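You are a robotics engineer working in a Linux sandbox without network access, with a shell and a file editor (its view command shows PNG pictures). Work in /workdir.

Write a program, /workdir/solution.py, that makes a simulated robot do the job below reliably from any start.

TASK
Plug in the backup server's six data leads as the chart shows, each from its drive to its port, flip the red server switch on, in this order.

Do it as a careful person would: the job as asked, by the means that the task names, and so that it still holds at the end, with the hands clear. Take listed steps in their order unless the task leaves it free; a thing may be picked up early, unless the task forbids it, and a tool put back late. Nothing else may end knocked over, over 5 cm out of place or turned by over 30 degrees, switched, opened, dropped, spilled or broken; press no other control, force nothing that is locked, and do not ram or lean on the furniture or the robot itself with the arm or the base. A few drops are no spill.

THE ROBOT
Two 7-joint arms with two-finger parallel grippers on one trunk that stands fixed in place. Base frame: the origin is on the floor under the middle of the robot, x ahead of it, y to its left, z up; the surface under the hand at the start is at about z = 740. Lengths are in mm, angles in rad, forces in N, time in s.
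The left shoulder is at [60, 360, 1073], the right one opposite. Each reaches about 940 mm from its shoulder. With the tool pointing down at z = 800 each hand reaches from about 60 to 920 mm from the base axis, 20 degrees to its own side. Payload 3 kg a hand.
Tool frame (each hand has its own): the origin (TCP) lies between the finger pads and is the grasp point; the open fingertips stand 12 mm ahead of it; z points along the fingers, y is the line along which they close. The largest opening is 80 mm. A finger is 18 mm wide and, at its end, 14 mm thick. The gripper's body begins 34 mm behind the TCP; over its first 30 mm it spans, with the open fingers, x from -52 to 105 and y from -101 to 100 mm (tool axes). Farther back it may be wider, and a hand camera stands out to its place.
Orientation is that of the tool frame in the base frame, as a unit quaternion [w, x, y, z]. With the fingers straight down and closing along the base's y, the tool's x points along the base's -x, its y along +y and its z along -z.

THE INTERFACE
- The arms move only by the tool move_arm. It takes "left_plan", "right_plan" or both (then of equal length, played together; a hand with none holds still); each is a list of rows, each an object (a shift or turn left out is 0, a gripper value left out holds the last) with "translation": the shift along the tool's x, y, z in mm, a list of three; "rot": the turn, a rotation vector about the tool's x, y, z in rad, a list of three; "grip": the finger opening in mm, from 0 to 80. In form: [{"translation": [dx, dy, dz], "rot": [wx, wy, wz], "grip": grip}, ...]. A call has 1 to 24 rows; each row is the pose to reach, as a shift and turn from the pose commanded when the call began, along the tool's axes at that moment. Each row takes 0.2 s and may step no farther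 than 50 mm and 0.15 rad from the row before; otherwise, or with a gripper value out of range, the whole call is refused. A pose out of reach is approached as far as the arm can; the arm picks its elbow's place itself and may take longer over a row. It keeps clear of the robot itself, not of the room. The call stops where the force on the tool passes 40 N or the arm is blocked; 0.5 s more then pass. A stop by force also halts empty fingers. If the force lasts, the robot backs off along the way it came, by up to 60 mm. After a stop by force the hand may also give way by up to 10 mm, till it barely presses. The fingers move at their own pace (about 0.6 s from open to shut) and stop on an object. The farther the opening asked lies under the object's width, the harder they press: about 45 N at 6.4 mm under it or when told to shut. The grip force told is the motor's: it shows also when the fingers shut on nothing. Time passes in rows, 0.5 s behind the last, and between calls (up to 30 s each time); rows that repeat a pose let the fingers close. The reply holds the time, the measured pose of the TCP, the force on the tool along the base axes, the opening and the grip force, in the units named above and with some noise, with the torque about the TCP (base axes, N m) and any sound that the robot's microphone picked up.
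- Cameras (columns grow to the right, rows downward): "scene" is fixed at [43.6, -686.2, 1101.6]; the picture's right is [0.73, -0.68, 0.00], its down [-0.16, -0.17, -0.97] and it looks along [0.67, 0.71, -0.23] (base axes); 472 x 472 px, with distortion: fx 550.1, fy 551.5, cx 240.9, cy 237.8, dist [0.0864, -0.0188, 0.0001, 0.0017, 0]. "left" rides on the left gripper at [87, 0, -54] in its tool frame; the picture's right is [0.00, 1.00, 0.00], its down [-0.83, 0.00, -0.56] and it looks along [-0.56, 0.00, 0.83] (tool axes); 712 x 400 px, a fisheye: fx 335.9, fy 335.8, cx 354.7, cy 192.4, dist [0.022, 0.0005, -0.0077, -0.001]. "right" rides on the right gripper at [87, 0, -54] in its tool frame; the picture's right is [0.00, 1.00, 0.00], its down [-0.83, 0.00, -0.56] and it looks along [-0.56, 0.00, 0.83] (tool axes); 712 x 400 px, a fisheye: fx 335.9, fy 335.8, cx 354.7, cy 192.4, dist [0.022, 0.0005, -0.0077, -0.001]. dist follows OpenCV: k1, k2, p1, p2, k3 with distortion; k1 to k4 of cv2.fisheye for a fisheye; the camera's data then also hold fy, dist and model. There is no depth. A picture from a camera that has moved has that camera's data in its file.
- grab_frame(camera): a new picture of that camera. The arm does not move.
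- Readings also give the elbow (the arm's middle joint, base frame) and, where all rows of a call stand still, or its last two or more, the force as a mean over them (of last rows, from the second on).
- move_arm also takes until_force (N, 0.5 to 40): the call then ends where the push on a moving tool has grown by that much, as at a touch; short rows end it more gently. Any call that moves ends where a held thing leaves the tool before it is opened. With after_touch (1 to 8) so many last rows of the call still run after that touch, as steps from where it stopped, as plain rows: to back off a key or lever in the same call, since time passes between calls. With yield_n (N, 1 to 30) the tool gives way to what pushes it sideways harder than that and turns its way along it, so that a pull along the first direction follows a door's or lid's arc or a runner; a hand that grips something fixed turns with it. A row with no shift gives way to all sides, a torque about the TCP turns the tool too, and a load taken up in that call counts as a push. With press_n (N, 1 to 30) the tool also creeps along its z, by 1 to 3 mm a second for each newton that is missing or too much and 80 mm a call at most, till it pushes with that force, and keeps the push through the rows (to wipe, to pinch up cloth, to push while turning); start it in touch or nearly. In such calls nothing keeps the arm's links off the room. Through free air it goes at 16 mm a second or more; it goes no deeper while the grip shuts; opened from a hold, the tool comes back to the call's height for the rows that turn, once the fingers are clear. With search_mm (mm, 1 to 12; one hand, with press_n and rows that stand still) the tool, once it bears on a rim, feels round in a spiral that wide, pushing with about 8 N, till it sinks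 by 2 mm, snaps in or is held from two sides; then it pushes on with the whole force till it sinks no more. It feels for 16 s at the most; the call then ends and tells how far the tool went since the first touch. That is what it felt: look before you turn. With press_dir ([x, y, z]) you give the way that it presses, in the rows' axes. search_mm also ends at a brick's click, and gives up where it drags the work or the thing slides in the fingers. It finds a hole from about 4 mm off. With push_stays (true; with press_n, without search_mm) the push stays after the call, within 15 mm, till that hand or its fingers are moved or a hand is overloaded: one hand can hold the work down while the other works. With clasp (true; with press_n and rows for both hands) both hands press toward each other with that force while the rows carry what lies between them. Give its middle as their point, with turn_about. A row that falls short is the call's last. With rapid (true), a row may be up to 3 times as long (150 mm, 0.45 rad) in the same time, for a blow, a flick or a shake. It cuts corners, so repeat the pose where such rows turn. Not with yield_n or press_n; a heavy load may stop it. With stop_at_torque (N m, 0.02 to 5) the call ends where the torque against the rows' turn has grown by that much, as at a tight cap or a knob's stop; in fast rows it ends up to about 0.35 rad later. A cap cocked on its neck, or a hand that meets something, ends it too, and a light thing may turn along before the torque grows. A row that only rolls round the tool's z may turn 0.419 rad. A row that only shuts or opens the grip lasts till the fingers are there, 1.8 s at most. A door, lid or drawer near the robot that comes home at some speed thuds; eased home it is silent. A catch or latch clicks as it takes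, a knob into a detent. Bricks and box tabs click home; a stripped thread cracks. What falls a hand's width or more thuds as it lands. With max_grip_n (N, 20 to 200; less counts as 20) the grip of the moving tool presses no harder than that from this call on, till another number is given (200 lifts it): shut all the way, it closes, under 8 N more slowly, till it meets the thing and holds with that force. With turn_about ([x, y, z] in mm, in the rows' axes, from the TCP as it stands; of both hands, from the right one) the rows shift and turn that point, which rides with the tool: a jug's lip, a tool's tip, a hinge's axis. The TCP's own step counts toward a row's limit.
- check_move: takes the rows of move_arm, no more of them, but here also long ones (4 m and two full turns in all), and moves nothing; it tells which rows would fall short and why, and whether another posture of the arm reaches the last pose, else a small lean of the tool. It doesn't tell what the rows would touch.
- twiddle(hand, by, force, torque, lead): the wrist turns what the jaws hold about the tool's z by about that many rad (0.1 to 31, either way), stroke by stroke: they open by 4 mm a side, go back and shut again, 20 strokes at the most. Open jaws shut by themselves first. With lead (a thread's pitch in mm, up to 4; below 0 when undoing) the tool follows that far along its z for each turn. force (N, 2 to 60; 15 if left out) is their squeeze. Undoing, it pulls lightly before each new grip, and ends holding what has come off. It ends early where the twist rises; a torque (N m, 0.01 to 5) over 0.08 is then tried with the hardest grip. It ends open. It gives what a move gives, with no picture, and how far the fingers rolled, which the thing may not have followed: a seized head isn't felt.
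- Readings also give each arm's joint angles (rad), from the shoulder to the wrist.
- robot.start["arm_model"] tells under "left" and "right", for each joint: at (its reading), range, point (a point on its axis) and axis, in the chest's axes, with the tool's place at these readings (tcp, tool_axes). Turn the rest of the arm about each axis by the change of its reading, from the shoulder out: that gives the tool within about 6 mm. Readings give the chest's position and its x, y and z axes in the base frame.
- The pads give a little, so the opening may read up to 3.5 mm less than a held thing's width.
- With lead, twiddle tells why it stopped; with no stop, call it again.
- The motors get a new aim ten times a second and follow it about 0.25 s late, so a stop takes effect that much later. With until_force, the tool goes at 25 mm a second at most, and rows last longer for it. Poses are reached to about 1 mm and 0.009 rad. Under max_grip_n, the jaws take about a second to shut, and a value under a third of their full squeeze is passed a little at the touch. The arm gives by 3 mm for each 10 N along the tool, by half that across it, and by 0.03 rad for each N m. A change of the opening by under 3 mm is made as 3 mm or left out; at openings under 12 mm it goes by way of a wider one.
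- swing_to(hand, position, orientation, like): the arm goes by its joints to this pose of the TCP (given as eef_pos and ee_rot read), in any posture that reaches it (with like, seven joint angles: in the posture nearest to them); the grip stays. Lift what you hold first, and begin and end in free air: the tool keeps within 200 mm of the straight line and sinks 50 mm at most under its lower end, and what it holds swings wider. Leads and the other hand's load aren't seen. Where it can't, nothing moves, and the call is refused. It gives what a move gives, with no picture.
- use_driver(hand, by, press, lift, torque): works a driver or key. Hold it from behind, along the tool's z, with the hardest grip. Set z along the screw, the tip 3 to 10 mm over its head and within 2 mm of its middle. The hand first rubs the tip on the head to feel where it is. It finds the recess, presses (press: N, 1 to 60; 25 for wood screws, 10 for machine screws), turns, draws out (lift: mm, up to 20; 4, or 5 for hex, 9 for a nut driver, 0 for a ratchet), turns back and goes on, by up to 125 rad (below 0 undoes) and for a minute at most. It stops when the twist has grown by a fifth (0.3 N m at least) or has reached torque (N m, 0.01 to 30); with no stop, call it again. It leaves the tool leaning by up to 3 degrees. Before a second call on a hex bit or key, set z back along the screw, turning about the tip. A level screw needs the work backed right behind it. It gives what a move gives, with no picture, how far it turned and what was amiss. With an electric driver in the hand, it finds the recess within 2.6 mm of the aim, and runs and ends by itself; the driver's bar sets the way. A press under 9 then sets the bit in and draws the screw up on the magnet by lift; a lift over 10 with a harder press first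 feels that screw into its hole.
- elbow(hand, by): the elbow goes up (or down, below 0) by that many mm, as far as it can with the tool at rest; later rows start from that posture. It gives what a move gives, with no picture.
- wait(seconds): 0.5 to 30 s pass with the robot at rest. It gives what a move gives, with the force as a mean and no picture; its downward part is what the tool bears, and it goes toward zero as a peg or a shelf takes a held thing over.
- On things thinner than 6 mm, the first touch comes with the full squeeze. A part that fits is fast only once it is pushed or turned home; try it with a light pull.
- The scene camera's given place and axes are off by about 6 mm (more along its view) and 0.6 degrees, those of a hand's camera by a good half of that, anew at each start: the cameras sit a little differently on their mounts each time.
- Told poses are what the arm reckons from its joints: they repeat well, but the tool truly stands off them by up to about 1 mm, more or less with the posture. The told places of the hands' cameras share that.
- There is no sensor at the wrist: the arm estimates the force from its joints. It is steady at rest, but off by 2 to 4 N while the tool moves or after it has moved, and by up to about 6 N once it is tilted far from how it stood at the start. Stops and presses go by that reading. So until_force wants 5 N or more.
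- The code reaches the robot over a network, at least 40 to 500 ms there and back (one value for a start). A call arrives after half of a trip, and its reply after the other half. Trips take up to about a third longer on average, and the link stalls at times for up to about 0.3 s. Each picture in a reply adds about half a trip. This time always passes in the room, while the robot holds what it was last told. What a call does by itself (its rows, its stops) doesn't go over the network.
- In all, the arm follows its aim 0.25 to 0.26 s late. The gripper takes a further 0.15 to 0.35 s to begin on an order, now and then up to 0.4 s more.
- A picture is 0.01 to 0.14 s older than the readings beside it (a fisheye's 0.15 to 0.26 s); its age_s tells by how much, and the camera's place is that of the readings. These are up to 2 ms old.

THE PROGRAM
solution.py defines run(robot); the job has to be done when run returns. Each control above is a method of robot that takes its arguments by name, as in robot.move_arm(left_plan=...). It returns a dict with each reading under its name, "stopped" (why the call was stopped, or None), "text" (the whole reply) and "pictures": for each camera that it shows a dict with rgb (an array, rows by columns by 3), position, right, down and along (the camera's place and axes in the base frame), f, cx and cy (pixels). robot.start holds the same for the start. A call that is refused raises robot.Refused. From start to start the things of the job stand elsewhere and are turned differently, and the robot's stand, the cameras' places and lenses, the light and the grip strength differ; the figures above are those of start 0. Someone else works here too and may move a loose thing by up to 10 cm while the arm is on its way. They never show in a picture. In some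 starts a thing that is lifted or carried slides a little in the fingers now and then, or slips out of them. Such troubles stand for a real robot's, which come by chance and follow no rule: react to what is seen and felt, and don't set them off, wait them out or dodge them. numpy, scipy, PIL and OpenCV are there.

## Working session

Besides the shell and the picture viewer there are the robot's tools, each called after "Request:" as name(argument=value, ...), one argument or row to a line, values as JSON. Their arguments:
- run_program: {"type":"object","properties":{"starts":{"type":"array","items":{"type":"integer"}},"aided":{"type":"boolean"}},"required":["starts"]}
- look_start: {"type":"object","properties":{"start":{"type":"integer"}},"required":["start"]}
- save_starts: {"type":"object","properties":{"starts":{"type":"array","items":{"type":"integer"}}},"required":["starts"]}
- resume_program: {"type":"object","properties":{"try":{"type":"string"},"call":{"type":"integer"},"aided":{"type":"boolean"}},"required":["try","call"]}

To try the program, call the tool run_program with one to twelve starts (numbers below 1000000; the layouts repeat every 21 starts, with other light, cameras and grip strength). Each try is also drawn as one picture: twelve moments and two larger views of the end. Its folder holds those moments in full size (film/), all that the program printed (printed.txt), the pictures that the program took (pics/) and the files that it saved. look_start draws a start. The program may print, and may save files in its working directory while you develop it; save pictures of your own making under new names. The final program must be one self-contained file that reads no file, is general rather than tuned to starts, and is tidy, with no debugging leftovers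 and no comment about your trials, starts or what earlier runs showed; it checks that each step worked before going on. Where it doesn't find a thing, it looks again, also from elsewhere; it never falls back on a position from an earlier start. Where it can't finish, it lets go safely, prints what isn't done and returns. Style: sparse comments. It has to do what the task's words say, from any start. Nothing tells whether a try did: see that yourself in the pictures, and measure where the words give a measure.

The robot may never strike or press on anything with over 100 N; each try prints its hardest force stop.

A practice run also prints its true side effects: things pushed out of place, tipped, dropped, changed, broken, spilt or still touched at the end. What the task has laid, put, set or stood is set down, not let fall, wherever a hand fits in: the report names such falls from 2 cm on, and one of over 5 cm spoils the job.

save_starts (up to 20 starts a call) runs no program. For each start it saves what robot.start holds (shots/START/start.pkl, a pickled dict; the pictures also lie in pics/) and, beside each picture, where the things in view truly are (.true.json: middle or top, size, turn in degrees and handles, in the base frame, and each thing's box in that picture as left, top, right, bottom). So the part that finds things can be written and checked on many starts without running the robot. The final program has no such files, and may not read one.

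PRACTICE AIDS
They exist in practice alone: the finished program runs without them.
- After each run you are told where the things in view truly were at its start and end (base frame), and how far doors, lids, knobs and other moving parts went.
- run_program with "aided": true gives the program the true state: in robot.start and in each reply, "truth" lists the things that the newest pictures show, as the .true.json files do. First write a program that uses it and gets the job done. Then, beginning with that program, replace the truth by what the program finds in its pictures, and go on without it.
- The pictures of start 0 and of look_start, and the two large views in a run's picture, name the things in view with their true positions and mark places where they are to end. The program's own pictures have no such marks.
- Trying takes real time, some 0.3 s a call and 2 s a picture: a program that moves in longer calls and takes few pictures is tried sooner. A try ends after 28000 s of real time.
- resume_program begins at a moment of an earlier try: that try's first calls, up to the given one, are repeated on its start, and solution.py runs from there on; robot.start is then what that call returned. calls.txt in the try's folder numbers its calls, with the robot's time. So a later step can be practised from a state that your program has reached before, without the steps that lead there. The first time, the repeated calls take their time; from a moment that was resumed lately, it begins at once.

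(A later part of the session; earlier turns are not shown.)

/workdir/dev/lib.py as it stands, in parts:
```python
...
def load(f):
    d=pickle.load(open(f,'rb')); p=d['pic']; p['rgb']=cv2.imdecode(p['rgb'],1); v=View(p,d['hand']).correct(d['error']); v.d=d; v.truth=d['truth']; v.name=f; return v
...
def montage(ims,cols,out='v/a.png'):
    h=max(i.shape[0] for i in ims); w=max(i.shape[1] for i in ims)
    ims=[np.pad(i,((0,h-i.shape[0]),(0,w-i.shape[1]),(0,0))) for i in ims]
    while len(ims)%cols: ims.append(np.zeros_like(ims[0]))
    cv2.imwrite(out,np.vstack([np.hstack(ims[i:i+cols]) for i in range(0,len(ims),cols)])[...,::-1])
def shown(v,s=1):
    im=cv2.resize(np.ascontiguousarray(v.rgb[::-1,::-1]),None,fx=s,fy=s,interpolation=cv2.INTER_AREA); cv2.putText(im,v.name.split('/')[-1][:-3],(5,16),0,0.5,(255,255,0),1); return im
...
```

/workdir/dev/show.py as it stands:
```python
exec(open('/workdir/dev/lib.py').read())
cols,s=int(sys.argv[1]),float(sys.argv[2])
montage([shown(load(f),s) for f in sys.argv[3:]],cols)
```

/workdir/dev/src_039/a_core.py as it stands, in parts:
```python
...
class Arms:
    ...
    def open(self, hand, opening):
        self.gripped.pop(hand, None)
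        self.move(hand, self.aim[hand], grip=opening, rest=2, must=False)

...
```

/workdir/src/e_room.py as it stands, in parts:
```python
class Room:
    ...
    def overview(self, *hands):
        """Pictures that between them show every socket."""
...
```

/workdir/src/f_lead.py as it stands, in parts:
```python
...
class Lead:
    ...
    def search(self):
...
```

```bash
cd /workdir && python3 - <<'E'
exec(open('/workdir/dev/lib.py').read())
import glob
fs=[glob.glob(f'runs/043_start24/{n:03d}*.pk')[0] for n in (146,147,148,179,180,181)]
montage([shown(load(f),1.0) for f in fs],2)
E
cp v/a.png v/b.png; grep -n "TABLE" runs/043_start57/log.txt | sed -n '/^4[5-9][0-9]/,$p' | grep -v "\[\]" | cut -c1-250 | head -60
```

```text
461:   # TABLE 120 [(0.55, [438.0, 226.0], 'd[ 7.1 -0.4 -2. ] yaw-6 tilt90/90')]
462:   # TABLE 121 [(0.51, [717.0, 81.0], 'd[ 272.7 -155.7   -4.9] yaw-9 tilt90/76')]
465:   # TABLE 122 [(0.57, [464.0, 498.0], 'd[ 18.1 260.4  -5. ] yaw12 tilt90/76'), (0.56, [474.0, -228.0], 'd[  42.9 -454.8   -1.8] yaw-85 tilt90/90'), (0.54, [451.0, -220.0], 'd[  19.9 -447.5   -1.6] yaw-38 tilt90/90')]
469:   # TABLE 123 [(0.59, [863.0, 479.0], 'd[418.8 241.9  -5.4] yaw6 tilt90/76'), (0.56, [452.0, -228.0], 'd[  20.8 -455.    -1.9] yaw-68 tilt90/90'), (0.5, [856.0, 475.0], 'd[410.8 237.3  -4.7] yaw40 tilt90/76')]
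473:   # TABLE 124 [(0.58, [432.0, 232.0], 'd[ 0.6  4.4 -2. ] yaw20 tilt90/90'), (0.54, [474.0, 491.0], 'd[ 29.2 254.2  -5. ] yaw0 tilt90/76'), (0.53, [446.0, 244.0], 'd[ 1.5  7.4 -5. ] yaw62 tilt90/76')]
477:   # TABLE 125 [(0.68, [447.0, 249.0], 'd[ 2.3 12.4 -4.9] yaw65 tilt90/76'), (0.65, [454.0, -223.0], 'd[  22.3 -449.6   -1.9] yaw-60 tilt90/90'), (0.62, [444.0, -220.0], 'd[  12.3 -447.5   -1.9] yaw-36 tilt90/90')]
485:   # TABLE 127 [(0.69, [626.0, 108.0], 'd[ 180.5 -128.7   -4.9] yaw-28 tilt90/76'), (0.65, [588.0, 88.0], 'd[ 142.7 -149.2   -4.6] yaw52 tilt90/76'), (0.55, [691.0, 85.0], 'd[ 246.7 -152.3   -4.7] yaw-3 tilt90/76')]
490:   # TABLE 128 [(0.66, [650.0, -487.0], 'd[ 219.1 -714.5   -1.4] yaw50 tilt90/90'), (0.65, [524.0, -127.0], 'd[  93.3 -354.7   -1.9] yaw42 tilt90/90'), (0.54, [676.0, -623.0], 'd[ 245.6 -850.8   -1.8] yaw65 tilt90/90')]
492:   # TABLE 129 [(0.67, [524.0, -128.0], 'd[  93.2 -355.5   -1.8] yaw43 tilt90/90'), (0.62, [650.0, -487.0], 'd[ 219.2 -714.4   -1.4] yaw50 tilt90/90'), (0.54, [677.0, -622.0], 'd[ 246.2 -849.8   -1.9] yaw59 tilt90/90')]
494:   # TABLE 130 [(0.71, [637.0, -414.0], 'd[ 206.5 -641.6   -1.8] yaw58 tilt90/90'), (0.65, [641.0, -434.0], 'd[ 210.5 -661.7   -1.9] yaw63 tilt90/90'), (0.62, [624.0, 371.0], 'd[179.9 134.2  -4.9] yaw25 tilt91/76')]
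496:   # TABLE 131 [(0.67, [525.0, -127.0], 'd[  93.5 -354.8   -1.9] yaw45 tilt90/90'), (0.64, [650.0, -487.0], 'd[ 219.4 -714.1   -1.4] yaw50 tilt90/90'), (0.5, [601.0, 314.0], 'd[155.2  76.5  -5.2] yaw43 tilt90/76')]
507:   # TABLE 132 [(0.63, [612.0, -328.0], 'd[ 181.5 -555.4   -1.9] yaw-62 tilt90/90'), (0.52, [438.0, 226.0], 'd[ 7.8 -0.7 -2. ] yaw-8 tilt90/90')]
508:   # TABLE 133 [(0.59, [718.0, 76.0], 'd[ 272.4 -161.1   -5. ] yaw35 tilt90/76')]
511:   # TABLE 134 [(0.57, [459.0, 498.0], 'd[ 13.4 260.7  -5. ] yaw-6 tilt90/76'), (0.57, [451.0, -220.0], 'd[  19.5 -447.    -1.6] yaw-39 tilt90/90'), (0.54, [476.0, -230.0], 'd[  44.9 -456.4   -1.8] yaw-79 tilt90/90')]
515:   # TABLE 135 [(0.62, [458.0, -230.0], 'd[  27.5 -457.2   -2. ] yaw-40 tilt90/90'), (0.56, [443.0, -225.0], 'd[  11.8 -452.    -1.9] yaw-73 tilt90/90')]
519:   # TABLE 136 [(0.57, [480.0, 490.0], 'd[ 35.6 252.9  -5. ] yaw-35 tilt90/76'), (0.55, [441.0, 237.0], 'd[-4.   0.7 -5.1] yaw48 tilt90/76'), (0.52, [432.0, 232.0], 'd[ 1.   4.3 -1.9] yaw22 tilt90/90')]
523:   # TABLE 137 [(0.63, [447.0, 249.0], 'd[ 2.4 12.5 -4.9] yaw68 tilt90/76'), (0.62, [443.0, -220.0], 'd[  11.3 -446.9   -1.9] yaw-37 tilt90/90'), (0.61, [475.0, -230.0], 'd[  44.5 -457.4   -1.9] yaw-80 tilt90/90')]
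531:   # TABLE 139 [(0.62, [589.0, 92.0], 'd[ 143.6 -145.8   -4.5] yaw59 tilt90/76'), (0.6, [624.0, 111.0], 'd[ 178.5 -126.3   -4.8] yaw-30 tilt90/76'), (0.54, [699.0, 84.0], 'd[ 254.3 -153.1   -4.6] yaw-10 tilt90/76')]
536:   # TABLE 140 [(0.53, [644.0, 300.0], 'd[198.5  62.9  -4.9] yaw-33 tilt90/76')]
538:   # TABLE 141 [(0.56, [644.0, 299.0], 'd[198.6  62.8  -4.9] yaw-41 tilt90/76'), (0.5, [648.0, 295.0], 'd[203.1  57.2  -5.1] yaw-57 tilt90/76')]
542:   # TABLE 143 [(0.59, [643.0, 300.0], 'd[197.9  62.9  -4.9] yaw-43 tilt90/76')]
552:   # TABLE 144 [(0.55, [438.0, 225.0], 'd[ 7.3 -1.3 -2. ] yaw-3 tilt90/90'), (0.54, [614.0, -328.0], 'd[ 183.4 -555.1   -1.8] yaw-61 tilt90/90')]
553:   # TABLE 145 [(0.52, [717.0, 78.0], 'd[ 271.2 -159.7   -5.1] yaw30 tilt90/76')]
556:   # TABLE 146 [(0.59, [463.0, -223.0], 'd[  31.5 -449.8   -1.7] yaw-63 tilt90/90'), (0.58, [482.0, -235.0], 'd[  51.3 -462.4   -1.8] yaw82 tilt90/90'), (0.51, [453.0, -220.0], 'd[  21.4 -446.4   -1.4] yaw-59 tilt90/90')]
560:   # TABLE 147 [(0.67, [457.0, -230.0], 'd[  26.2 -456.7   -2. ] yaw-47 tilt90/90'), (0.53, [444.0, -226.0], 'd[  12.8 -452.5   -1.9] yaw-75 tilt90/90')]
564:   # TABLE 148 [(0.55, [446.0, 243.0], 'd[ 1.3  6.8 -5. ] yaw62 tilt90/76'), (0.55, [473.0, 491.0], 'd[ 27.3 253.6  -4.9] yaw8 tilt90/76'), (0.54, [432.0, 231.0], 'd[ 0.7  4.  -1.9] yaw22 tilt90/90')]
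568:   # TABLE 149 [(0.7, [454.0, -223.0], 'd[  23.2 -450.    -2. ] yaw-66 tilt90/90'), (0.66, [445.0, -221.0], 'd[  13.1 -447.8   -1.9] yaw-38 tilt90/90'), (0.66, [441.0, 238.0], 'd[-3.9  1.8 -5.1] yaw48 tilt90/76')]
576:   # TABLE 151 [(0.66, [589.0, 89.0], 'd[ 143.2 -147.9   -4.6] yaw42 tilt90/76'), (0.63, [626.0, 108.0], 'd[ 181.  -128.8   -4.9] yaw-28 tilt90/76'), (0.53, [633.0, 69.0], 'd[ 188.9 -167.7   -5. ] yaw-26 tilt90/76')]
585:   # TABLE 154 [(0.57, [444.0, -222.0], 'd[  13.7 -448.5   -1.9] yaw-31 tilt90/90')]
605:   # TABLE 156 [(0.69, [615.0, -329.0], 'd[ 184.4 -556.1   -1.7] yaw-68 tilt90/90')]
606:   # TABLE 157 [(0.54, [717.0, 77.0], 'd[ 272.  -160.8   -5. ] yaw33 tilt90/76')]
609:   # TABLE 158 [(0.62, [481.0, -238.0], 'd[  50.4 -465.    -1.9] yaw84 tilt90/90'), (0.58, [461.0, 498.0], 'd[ 16.9 260.7  -5. ] yaw-19 tilt90/76'), (0.58, [452.0, -220.0], 'd[  20.5 -446.3   -1.5] yaw-67 tilt90/90')]
613:   # TABLE 159 [(0.53, [451.0, -232.0], 'd[  20.8 -458.6   -2. ] yaw-46 tilt90/90')]
617:   # TABLE 160 [(0.55, [469.0, 491.0], 'd[ 23.2 253.8  -5. ] yaw8 tilt90/76'), (0.52, [432.0, 232.0], 'd[ 0.7  4.2 -1.9] yaw21 tilt90/90'), (0.51, [446.0, 242.0], 'd[ 0.9  5.6 -5. ] yaw62 tilt90/76')]
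621:   # TABLE 161 [(0.62, [447.0, 249.0], 'd[ 2.2 12.1 -4.9] yaw63 tilt90/76'), (0.57, [440.0, -218.0], 'd[   9.4 -445.3   -2. ] yaw-37 tilt90/90'), (0.57, [432.0, 231.0], 'd[ 1.   3.5 -1.9] yaw24 tilt90/90')]
629:   # TABLE 163 [(0.66, [589.0, 91.0], 'd[ 144.2 -146.7   -4.7] yaw61 tilt90/76'), (0.59, [623.0, 111.0], 'd[ 177.9 -125.9   -4.8] yaw-29 tilt90/76'), (0.54, [695.0, 84.0], 'd[ 250.9 -153.3   -4.6] yaw-6 tilt90/76')]
634:   # TABLE 164 [(0.56, [429.0, 245.0], 'd[-2.5 17.5 -2. ] yaw39 tilt90/90')]
636:   # TABLE 165 [(0.59, [429.0, 250.0], 'd[-16.4  12.2  -4.9] yaw76 tilt90/76'), (0.53, [428.0, 235.0], 'd[-3.2  7.2 -1.8] yaw48 tilt89/90')]
638:   # TABLE 166 [(0.55, [429.0, 233.0], 'd[-2.1  5.8 -2. ] yaw48 tilt90/90'), (0.54, [434.0, 252.0], 'd[-11.  15.  -5.] yaw66 tilt89/76')]
640:   # TABLE 167 [(0.65, [428.0, 258.0], 'd[-16.7  20.5  -4.6] yaw-88 tilt90/76'), (0.53, [428.0, 235.0], 'd[-3.3  7.2 -1.8] yaw48 tilt89/90')]
651:   # TABLE 168 [(0.57, [613.0, -329.0], 'd[ 182.5 -556.5   -1.7] yaw-64 tilt90/90')]
652:   # TABLE 169 [(0.56, [717.0, 79.0], 'd[ 271.7 -158.3   -4.9] yaw25 tilt90/76')]
655:   # TABLE 170 [(0.6, [481.0, -239.0], 'd[  50.5 -466.5   -1.8] yaw82 tilt90/90'), (0.54, [457.0, 498.0], 'd[ 12.6 260.5  -5. ] yaw-22 tilt90/76'), (0.51, [468.0, -228.0], 'd[  37.  -454.9   -1.7] yaw-70 tilt90/90')]
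659:   # TABLE 171 [(0.52, [451.0, -231.0], 'd[  19.4 -458.1   -1.9] yaw-68 tilt90/90')]
663:   # TABLE 172 [(0.58, [469.0, 491.0], 'd[ 23.7 253.3  -5. ] yaw16 tilt90/76'), (0.56, [446.0, 243.0], 'd[ 1.2  6.9 -5. ] yaw62 tilt90/76'), (0.55, [432.0, 231.0], 'd[ 0.5  3.9 -1.9] yaw21 tilt90/90')]
667:   # TABLE 173 [(0.64, [447.0, 248.0], 'd[ 2.2 11.9 -4.9] yaw67 tilt90/76'), (0.61, [440.0, -218.0], 'd[   9.  -445.3   -2. ] yaw-34 tilt90/90'), (0.56, [432.0, 231.0], 'd[ 1.3  3.3 -1.9] yaw26 tilt90/90')]
675:   # TABLE 175 [(0.64, [627.0, 107.0], 'd[ 181.6 -129.4   -4.9] yaw-27 tilt90/76'), (0.64, [589.0, 89.0], 'd[ 143.6 -148.1   -4.6] yaw47 tilt90/76'), (0.53, [699.0, 84.0], 'd[ 254.2 -153.4   -4.6] yaw-9 tilt90/76')]
684:   # TABLE 178 [(0.52, [433.0, 232.0], 'd[ 1.9  4.8 -1.9] yaw26 tilt90/90')]
702:   # TABLE 179 [(0.53, [611.0, -323.0], 'd[ 179.2 -550.1   -1.8] yaw-76 tilt91/90'), (0.52, [439.0, 226.0], 'd[ 7.9 -1.2 -2. ] yaw-9 tilt90/90')]
706:   # TABLE 181 [(0.55, [462.0, 499.0], 'd[ 16.7 263.6  -5. ] yaw7 tilt90/77'), (0.55, [477.0, -235.0], 'd[  45.9 -461.5   -1.8] yaw-83 tilt90/90')]
710:   # TABLE 182 [(0.52, [858.0, 466.0], 'd[413.5 231.6  -5.5] yaw17 tilt90/77')]
714:   # TABLE 183 [(0.55, [429.0, 230.0], 'd[-2.   2.3 -2. ] yaw45 tilt90/90'), (0.54, [472.0, 489.0], 'd[ 27.8 253.8  -5.1] yaw-12 tilt90/77')]
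718:   # TABLE 184 [(0.59, [447.0, 247.0], 'd[ 2.6 12.8 -4.9] yaw61 tilt90/77'), (0.58, [446.0, -221.0], 'd[  15.7 -448.3   -2. ] yaw-44 tilt90/90'), (0.54, [464.0, -227.0], 'd[  33.8 -454.6   -2. ] yaw-64 tilt90/90')]
726:   # TABLE 186 [(0.62, [590.0, 90.0], 'd[ 144.7 -145.2   -4.6] yaw60 tilt90/77'), (0.57, [624.0, 113.0], 'd[ 178.5 -121.7   -4.9] yaw-35 tilt90/77'), (0.56, [692.0, 84.0], 'd[ 247.7 -150.8   -4.7] yaw-5 tilt90/77')]
735:   # TABLE 189 [(0.5, [485.0, -240.0], 'd[  54.3 -467.4   -2. ] yaw30 tilt90/90')]
758:   # TABLE 198 [(0.99, [414.0, -252.0], 'no truth'), (0.96, [411.0, -194.0], 'no truth')]
762:   # TABLE 199 [(0.98, [413.0, -252.0], 'no truth'), (0.98, [410.0, -194.0], 'no truth')]
896:   # TABLE 233 [(0.53, [616.0, -331.0], 'd[ 185.6 -558.3   -2. ] yaw-71 tilt90/90'), (0.51, [438.0, 225.0], 'd[ 7.6 -1.3 -2. ] yaw-9 tilt90/90')]
897:   # TABLE 234 [(0.62, [717.0, 75.0], 'd[ 271.3 -159.8   -5.1] yaw35 tilt90/77')]
900:   # TABLE 235 [(0.6, [451.0, 499.0], 'd[  6.5 264.1  -5. ] yaw-20 tilt90/77')]
```

View /workdir/v/b.png

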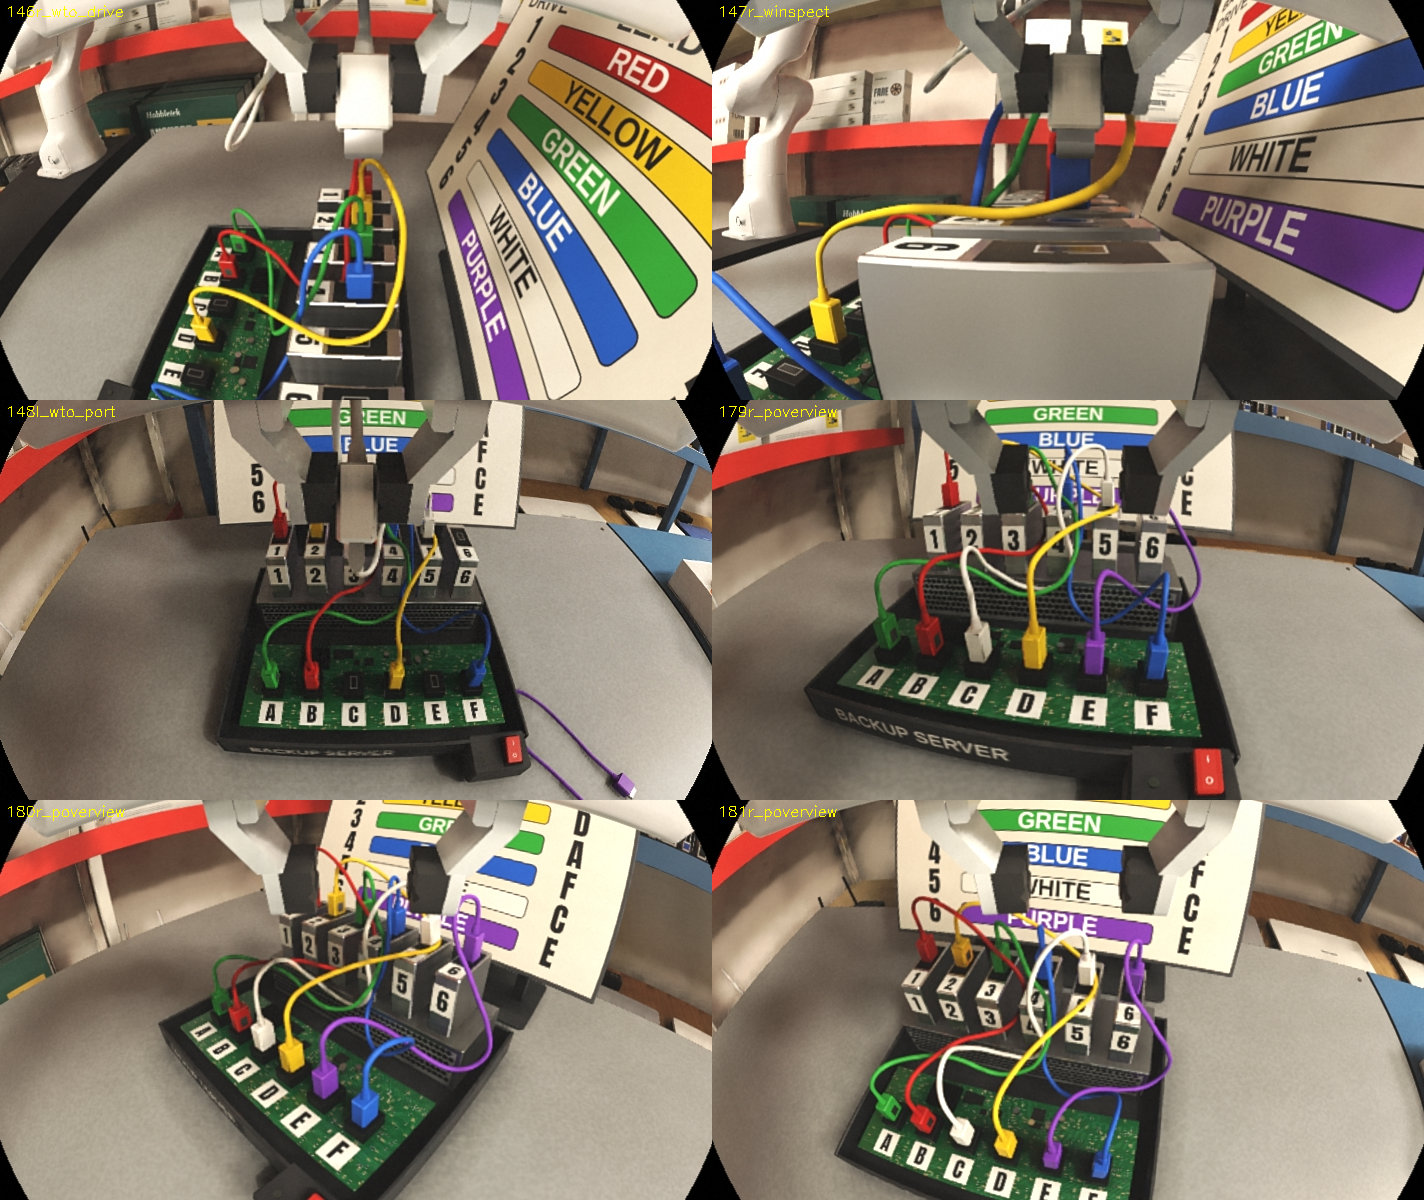

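```bash
cd /workdir && python3 - <<'E'
import pickle,glob,re
n=0
for r in sorted(glob.glob('runs/03[3-9]*')+glob.glob('runs/04[03]*')):
    fs=sorted(glob.glob(r+'/*overview.pk'))
    if not fs: continue
    seen={}
    for x in fs[-6:]:
        d=pickle.load(open(x,'rb'))
        for t in d['truth'] or []:
            if t['name'].endswith('plug') and t['centre'][2]>780: seen[(t['name'],t['centre'][2]>830)]=t
    n+=len(seen)
    odd=[(k[0],t['centre'][2],t['tilt']) for k,t in seen.items() if t['centre'][2] not in (792,870) or t['tilt']>2]
    if odd: print(r,odd)
print(n)
for f in sorted(glob.glob('runs/039*/log.txt')+glob.glob('runs/04[03]*/log.txt')):
    L=open(f).read().split('\n'); seq=[]
    for i,l in enumerate(L):
        if 'LEAD' in l: col=l.split()[-1]
        if '# PRESS' in l:
            m=re.search(r"PRESS (\w+) (\{.*\}) (\w+) depth (\S+)",l); seq.append(('s' if 'search' in m[2] else 'r' if '30' in m[2] else 'p')+m[4])
            if m[3]=='True':
                if len(seq)>2: print(f,col,L[i-1].split('p[')[1][:14],seq)
                seq=[]
E
python3 dev/show.py 2 1.0 runs/043_start57/{120,124,125,164,166,178}*.pk
```

```text
runs/034_start13 [('yellow plug', 916.0, 104), ('green plug', 916.0, 103), ('blue plug', 916.0, 103)]
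runs/034_start3 [('yellow plug', 792.0, 3)]
runs/034_start6 [('green plug', 870.0, 3), ('blue plug', 870.0, 4)]
runs/037_start18 [('yellow plug', 818.0, 132)]
runs/037_start19 [('yellow plug', 792.0, 3)]
runs/037_start4 [('yellow plug', 870.0, 3), ('blue plug', 792.0, 3)]
runs/037_start8 [('red plug', 792.0, 4)]
runs/039_start34 [('red plug', 792.0, 4)]
runs/039_start39 [('red plug', 870.0, 3)]
runs/040_start36 [('green plug', 870.0, 4), ('green plug', 792.0, 3)]
runs/043_start24 [('white plug', 872.0, 7)]
runs/043_start25 [('green plug', 870.0, 3)]
runs/043_start56 [('white plug', 792.0, 3), ('white plug', 870.0, 3)]
343
runs/039_start34/log.txt red 666 -10 800] h ['p4.5', 's5.2', 'r7.6', 'r8.7']
runs/039_start39/log.txt red 712  47 878] h ['p6.0', 's6.1', 'r6.2', 'r10.0']
runs/039_start39/log.txt red 569  -1 799] h ['p-0.6', 's-0.4', 'p-0.6', 's-0.0', 'p5.8', 's5.8', 'r8.2']
runs/040_start26/log.txt yellow 757 -10 878] h ['p-9.3', 's-10.1', 'p0.3', 's9.4']
runs/040_start33/log.txt white  691 -132  880 ['p5.0', 's4.9', 'r9.8']
runs/043_start24/log.txt white  754 -154  876 ['p0.1', 's6.6', 'r6.7', 'r7.6', 'r8.3']
runs/043_start56/log.txt white  816 -142  878 ['p3.6', 's5.4', 'r6.1', 'r9.6']
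runs/043_start56/log.txt white 671 -82 799] h ['p-1.4', 's-0.6', 'p-1.2', 's-0.6', 'p0.4', 's1.4', 'p0.0', 's9.1', 'r9.7', 'r9.0', 'r10.9', 'p6.8']
```

View /workdir/v/a.png

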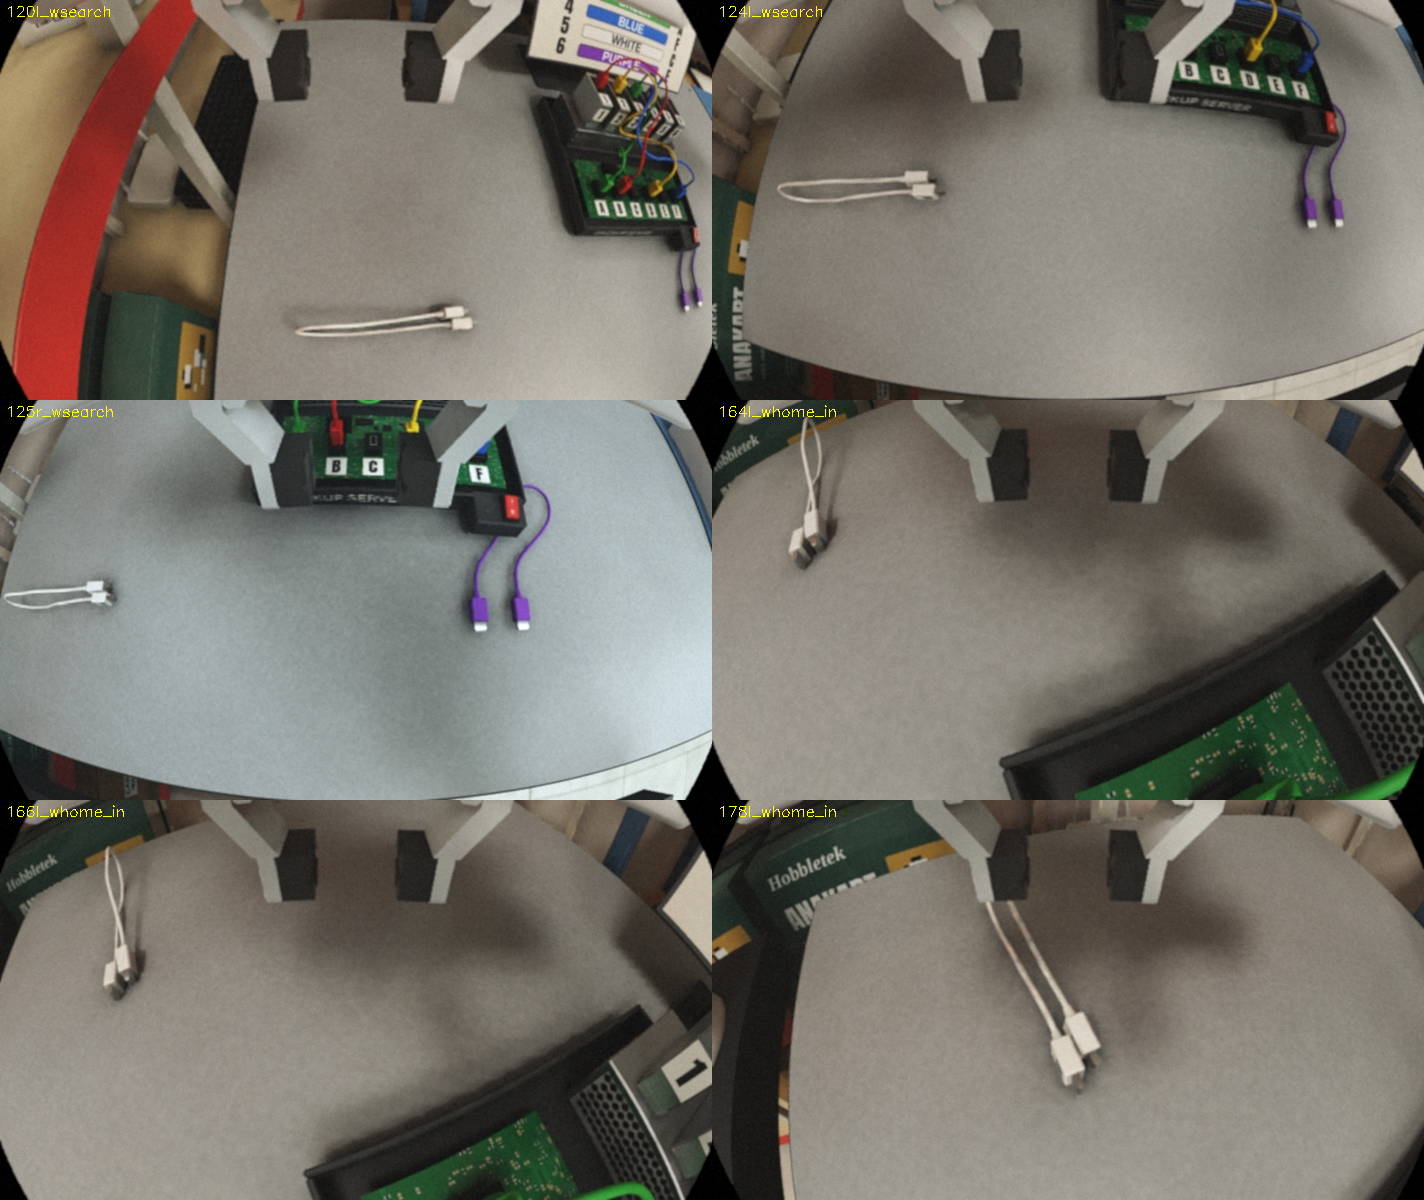

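```bash
cd /workdir && cat > dev/drag.py <<'E'
import pickle,glob,re,sys,numpy as np,collections
cnt=collections.Counter(); n=0
for r in sys.argv[1:]:
    last={}; started=set(); out=[]; prevcol=''
    fs=sorted(glob.glob(r+'/[0-9]*.pk'))
    if len(fs)<100: continue
    n+=1
    for x in fs:
        d=pickle.load(open(x,'rb')); col=d['colour']; started.add(col)
        for t in d['truth'] or []:
            if t['name'].endswith('data lead'):
                c=t['name'].split()[0]; p=np.array(t['centre'])
                first=c==col and x.endswith('search.pk') and c in last and last[c][1]!=c
                if c in last and (c not in started or first) and np.linalg.norm(p-last[c][0])>25:
                    by=col if c!=col else prevcol
                    out.append(f"{by}>{c}:{np.linalg.norm(p-last[c][0]):.0f}"); cnt[by+'>'+c]+=1
                last[c]=p,col
        if not x.endswith('search.pk'): prevcol=col
    s=int(r.split('start')[1]); print(r[5:],'L',s%21,out)
print(n,cnt)
E
python3 dev/drag.py runs/037* runs/039* runs/040* runs/043*
```

```text
037_start11 L 11 []
037_start16 L 16 []
037_start18 L 18 ['green>red:100']
037_start19 L 19 []
037_start4 L 4 ['red>white:178']
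037_start7 L 7 []
037_start8 L 8 []
037_start9 L 9 []
039_start22 L 1 []
039_start23 L 2 ['red>white:127']
039_start28 L 7 []
039_start30 L 9 []
039_start31 L 10 []
039_start34 L 13 []
039_start39 L 18 ['green>red:108']
040_start21 L 0 ['green>white:284', 'red>white:106']
040_start26 L 5 []
040_start33 L 12 []
040_start35 L 14 []
040_start36 L 15 ['green>white:93', 'blue>yellow:174']
040_start52 L 10 []
040_start55 L 13 []
040_start59 L 17 []
043_start24 L 3 []
043_start25 L 4 ['red>white:104']
043_start27 L 6 ['green>white:34', 'yellow>purple:71']
043_start47 L 5 []
043_start56 L 14 []
043_start57 L 15 ['green>white:168', 'blue>yellow:118']
043_start76 L 13 []
30 Counter({'red>white': 4, 'green>white': 4, 'green>red': 2, 'blue>yellow': 2, 'yellow>purple': 1})
```

```bash
cd /workdir && python3 - <<'E'
import glob,re
for f in sorted(glob.glob('runs/03[79]*/log.txt')+glob.glob('runs/04[03]*/log.txt')):
    low={}
    for l in open(f):
        m=re.match(r' *[\d.]+ (\w+) (\w+) (\w) p\[(.*?)\] hd(\S+) ln(\S+).* q\[(.*?)\]',l)
        if m:
            q=list(map(float,m[7].split()))
            if q[3]<1.05 and q[3]<low.get(m[1],(9,))[0]: low[m[1]]=(q[3],m[3],m[4],m[6])
    if low: print(f[5:-8],'L',int(f.split('start')[1][:-8])%21,{k:v for k,v in low.items() if 'let_hang' not in k})
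E
A=16 W=250 dev/ctx.sh 043_start56 "ydraw_out.*stopped" 12; sed -n 1,20p src/b_server.py
```

```text
037_start19 L 19 {'gto_drive': (0.7, 'l', ' 770  -56 1016', '20'), 'yto_drive': (0.9, 'l', ' 774  -14 1016', '20'), 'rto_drive': (1.0, 'l', ' 778   24 1016', '20')}
037_start7 L 7 {'pdraw_out': (0.8, 'l', ' 594 -201  824', '8'), 'prise': (0.8, 'l', ' 583 -201 1070', '1')}
037_start9 L 9 {'survey': (0.4, 'l', '748 -61 948', '1'), 'wunplug': (1.0, 'l', ' 742   48 1038', '0')}
039_start23 L 2 {'gto_drive': (1.0, 'l', ' 756  -48 1016', '20')}
039_start30 L 9 {'survey': (0.5, 'l', '747 -60 948', '1')}
039_start31 L 10 {'gto_drive': (1.0, 'l', ' 756  -50 1017', '20')}
039_start34 L 13 {'survey': (0.6, 'l', '756 -40 947', '1'), 'gto_drive': (0.7, 'l', ' 809  -50 1017', '50'), 'ginsert': (0.7, 'l', '809 -49 889', '50'), 'gpress': (0.7, 'l', '809 -50 877', '50'), 'gleave': (0.7, 'l', '808 -50 877', '50'), 'grise': (0.7, 'l', ' 807  -38 1063', '50'), 'bto_drive': (1.0, 'r', ' 805 -100 1017', '20'), 'yto_drive': (0.8, 'l', ' 811   -9 1017', '50'), 'yinsert': (0.8, 'l', '811  -9 889', '50'), 'ypress': (0.8, 'l', '810  -9 878', '50'), 'yleave': (0.9, 'l', '810  -9 878', '51'), 'yrise': (0.8, 'l', ' 810    3 1063', '50'), 'rto_drive': (0.5, 'l', ' 812   31 1017', '20'), 'rinsert': (1.0, 'l', '812  31 889', '50'), 'rpress': (1.0, 'l', '812  31 877', '50'), 'rleave': (1.0, 'l', '811  31 877', '50'), 'rrise': (1.0, 'l', ' 811   42 1064', '50')}
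040_start21 L 0 {'bto_drive': (1.0, 'r', ' 774    7 1016', '20')}
040_start35 L 14 {'survey': (0.7, 'l', '749 -45 948', '1'), 'gpress': (1.0, 'l', '802 -56 882', '50'), 'gleave': (1.0, 'l', '803 -56 877', '49'), 'bto_drive': (1.0, 'r', ' 811 -103 1016', '20'), 'binsert': (1.0, 'r', ' 811 -104  888', '50'), 'bpress': (1.0, 'r', ' 811 -104  886', '50'), 'bleave': (1.0, 'r', ' 811 -105  876', '52'), 'brise': (0.9, 'r', ' 812 -117 1070', '52'), 'bto_port': (0.9, 'l', ' 611 -211 1018', '10'), 'rto_drive': (0.9, 'l', ' 790   25 1017', '20'), 'wto_drive': (0.9, 'r', ' 818 -140  907', '50'), 'winsert': (0.9, 'r', ' 818 -141  888', '50'), 'wpress': (0.9, 'r', ' 817 -141  885', '50'), 'wleave': (0.9, 'r', ' 817 -141  875', '50'), 'wrise': (0.8, 'r', ' 819 -153 1070', '50'), 'pto_drive': (0.9, 'r', ' 823 -182  907', '50'), 'pinsert': (0.9, 'r', ' 823 -182  891', '50'), 'ppress': (0.9, 'r', ' 823 -183  879', '51'), 'pleave': (0.9, 'r', ' 823 -183  879', '50'), 'prise': (0.7, 'r', ' 824 -194 1066', '50')}
040_start36 L 15 {'gto_drive': (0.9, 'l', ' 740  -96 1017', '20')}
040_start52 L 10 {'gto_drive': (0.9, 'l', ' 757  -52 1015', '20')}
040_start55 L 13 {'survey': (0.8, 'l', '758 -19 948', '1'), 'gto_drive': (0.7, 'l', ' 808  -49 1016', '50'), 'ginsert': (0.7, 'l', '809 -49 888', '50'), 'gpress': (0.7, 'l', '809 -50 877', '50'), 'gleave': (0.7, 'l', '808 -50 877', '50'), 'grise': (0.7, 'l', ' 807  -38 1061', '50'), 'bto_drive': (1.0, 'r', ' 807 -100 1015', '20'), 'rto_drive': (0.5, 'l', ' 812   31 1016', '20'), 'rinsert': (1.0, 'l', '812  31 889', '50'), 'rpress': (1.0, 'l', '812  30 876', '50'), 'rleave': (1.0, 'l', '811  30 876', '50'), 'rrise': (1.0, 'l', ' 812   43 1064', '50')}
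043_start47 L 5 {'gto_drive': (0.9, 'l', ' 761  -45 1016', '20')}
043_start56 L 14 {'survey': (0.8, 'l', '748 -36 947', '1'), 'ginsert': (1.0, 'l', '803 -57 889', '50'), 'gpress': (1.0, 'l', '803 -56 886', '50'), 'gleave': (1.0, 'l', '804 -55 877', '50'), 'bto_drive': (1.0, 'r', ' 810 -104 1018', '20'), 'binsert': (1.0, 'r', ' 811 -104  890', '49'), 'bpress': (0.9, 'r', ' 812 -105  878', '51'), 'bleave': (0.9, 'r', ' 812 -105  878', '50'), 'brise': (0.8, 'r', ' 813 -117 1069', '50'), 'bto_port': (0.9, 'l', ' 612 -211 1019', '10'), 'yto_drive': (0.1, 'l', ' 797  -16 1010', '27'), 'yset_down': (0.1, 'l', ' 795  -16 1012', '27'), 'ywithdraw': (0.1, 'l', ' 793  -17 1012', '27'), 'rto_drive': (0.9, 'l', ' 791   21 1016', '20'), 'wto_drive': (1.0, 'r', ' 817 -140 1017', '20'), 'winsert': (1.0, 'r', ' 817 -140  890', '50'), 'wpress': (0.9, 'r', ' 816 -142  884', '50'), 'wleave': (1.0, 'r', ' 816 -142  878', '47'), 'wrise': (0.9, 'r', ' 815 -150 1058', '47'), 'pto_drive': (0.9, 'r', ' 823 -188  906', '50'), 'pinsert': (0.9, 'r', ' 823 -187  889', '50'), 'ppress': (0.9, 'r', ' 823 -187  886', '50'), 'pleave': (0.9, 'r', ' 823 -184  877', '50'), 'prise': (0.7, 'r', ' 824 -197 1068', '50'), 'ydraw_out': (0.5, 'l', ' 632 -199  983', '1'), 'yrise': (0.5, 'l', ' 631 -198  992', '1')}
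043_start57 L 15 {'gto_drive': (0.9, 'l', ' 738  -96 1017', '20')}
043_start76 L 13 {'survey': (0.8, 'l', '755 -26 947', '1'), 'gto_drive': (0.8, 'l', ' 808  -49 1016', '50'), 'ginsert': (0.8, 'l', '808 -49 888', '50'), 'gpress': (0.7, 'l', '808 -49 876', '51'), 'gleave': (0.8, 'l', '808 -49 876', '50'), 'grise': (0.8, 'l', ' 807  -37 1063', '51'), 'bto_drive': (1.0, 'r', ' 806 -100 1015', '20'), 'yto_drive': (0.9, 'l', ' 810  -10 1016', '50'), 'yinsert': (0.9, 'l', '810 -10 888', '50'), 'ypress': (0.8, 'l', '810  -9 876', '50'), 'yleave': (0.8, 'l', '810  -9 876', '51'), 'yrise': (0.8, 'l', ' 809    2 1064', '50'), 'rto_drive': (0.6, 'l', ' 811   32 1018', '20'), 'rinsert': (1.0, 'l', '811  31 889', '50'), 'rpress': (1.0, 'l', '811  31 885', '51'), 'rleave': (1.0, 'l', '809  31 876', '51'), 'rrise': (1.0, 'l', ' 810   43 1067', '51')}
1264.3 yhome_in move r p[ 606 -304  835] hd117 ln0 w25.3 F[0 0 2] 
   # TABLE 205 [(0.62, [586.0, -279.0], 'd[-2.8  2.8 -3.6] yaw21 tilt90/65')]
1268.4 yhome_in move r p[ 586 -278  835] hd41 ln0 w25.3 F[ 0 -1 -1] 
   # TABLE 206 [(0.6, [590.0, -279.0], 'd[ 1.7  2.4 -3.6] yaw-0 tilt89/65')]
1270.8 yhome_in move r p[ 586 -278  875] hd41 ln0 w25.3 F[-1 -1  0] 
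   # TABLE 207 [(0.63, [589.0, -280.0], 'd[ 0.7  2.3 -3.7] yaw-1 tilt90/65')]
1273.1 yhome_in move r p[ 587 -279  835] hd41 ln0 w25.3 F[-1  2  0] 
   # TABLE 208 [(0.57, [590.0, -279.0], 'd[ 2.   2.8 -3.6] yaw-0 tilt90/65')]
1275.3 ypick move r p[ 586 -278  776] hd41 ln0 w25.3 F[ 0 -1 -1] 
1277.7 ypick move r p[ 586 -279  755] hd41 ln0 w25.3 F[ 0 -1  0] 
1279.2 ypick move r p[ 586 -279  755] hd41 ln0 w17.0 F[ 0 -2  0] 
1280.2 ydraw_out move r p[ 586 -279  779] hd41 ln0 w17.0 F[0 1 1] 
1289.9 ydraw_out move r p[ 423 -420  789] hd41 ln20 w17.0 F[2 4 0] stopped in row 17 (right hand): the force on the tool changed by as much as was asked
1290.6 ydraw_out move r p[ 431 -413  787] hd41 ln20 w17.0 F[-1  1  0] 
1292.4 ydraw_out move r p[ 431 -414  761] hd41 ln0 w17.0 F[0 0 2] 
1292.4 ydraw_out swin l p[ 470  350 1070] hd0 ln8 w25.0 F[-3 -1 -2] 
1295.5 ydraw_out move l p[ 560   48 1046] hd-86 ln4 w12.2 F[-2 -1  0] 
1298.1 ydraw_out move l p[ 628 -188 1026] hd-153 ln1 w12.2 F[ 0 -1 -1] left hand: row 9 (row 9: the arm is stretched; short by 12.0 mm and 0.052 rad)
1299.1 ydraw_out move l p[ 632 -199  983] hd-156 ln1 w12.2 F[-1  0 -2] left hand: row 2 (row 2: the arm is stretched; short by 23.0 mm and 0.035 rad)
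   # SETBACK draw_out a move ended early: out of reach
1300.7 ywithdraw move l p[ 632 -199  983] hd-156 ln1 w30.1 F[ 0  0 -2] 
1301.8 yrise move l p[ 631 -198  992] hd-156 ln1 w30.1 F[-2 -1 -1] left hand: row 1 (row 1: the arm is stretched; short by 10.0 mm and 0.0 rad)
1305.7 yrise swin l p[ 470  350 1070] hd0 ln8 w30.1 F[-2  1 -3] 
1307.8 yhoist move r p[ 411 -430  820] hd42 ln1 w17.0 F[ 3  4 -1] 
   # SETBACK hoist a move ended early: stopped in row 4 (right hand): the force on the tool passed its limit at 46 N 
1309.0 ywithdraw move l p[ 470  350 1070] hd0 ln8 w30.1 F[-2  0 -2] 
1310.4 yrise move l p[ 470  350 1070] hd0 ln8 w30.1 F[-2  0 -2] 
1311.2 yrise swin l p[ 470  350 1070] hd0 ln8 w30.1 F[-1  0 -3] 
1313.0 ywithdraw move r p[ 414 -427  927] hd42 ln1 w17.0 F[10 11 -9] 
# The server's own axes: from the middle of the port row back to the drives, to the left, and up.
ROW = 100.0 - 40.0 * np.arange(6)
PORTS = [np.array([0.0, v, 779.7]) for v in ROW]
DRIVES = [np.array([137.9, v, 858.0]) for v in ROW]
ROCKER = np.array([-73.5, -124.8, 783.4])
LAMP = np.array([-83.1, -97.4, 774.0])
WALL = np.array([-43.0, 147.5, 769.0])
PORT_LABELS = [(np.array([-29.0, v, 767.7]), 12.3 * X, 11.3 * Y) for v in ROW]
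TOP_LABELS = [(np.array([107.4, v, 856.7]), 13.1 * X, 10.8 * Y) for v in ROW]
FRONT_LABELS = [(np.array([94.5, v, 834.4]), 13.3 * Z, 10.4 * Y) for v in ROW]
RIMS = [(slot, 6.9 * X, 3.1 * Y) for slot in PORTS + DRIVES]
SERVER_BOXES = [((-60, -150, 740), (178, 150, 770)), ((-98, -146, 740), (-52, -84, 786)),
                ((-14, -112, 740), (14, 112, 781)), ((80, -122, 740), (176, 122, 822)),
                ((93, -111, 740), (165, 111, 858))]
CHART_LEAN = 22 * DEG
CHART_ROWS = 37.0 * np.arange(5, -1, -1)


def outlines(rectangles, count=4):
    """Points along the rectangles' sides, each with the way inward, the way along and the face's normal."""
```

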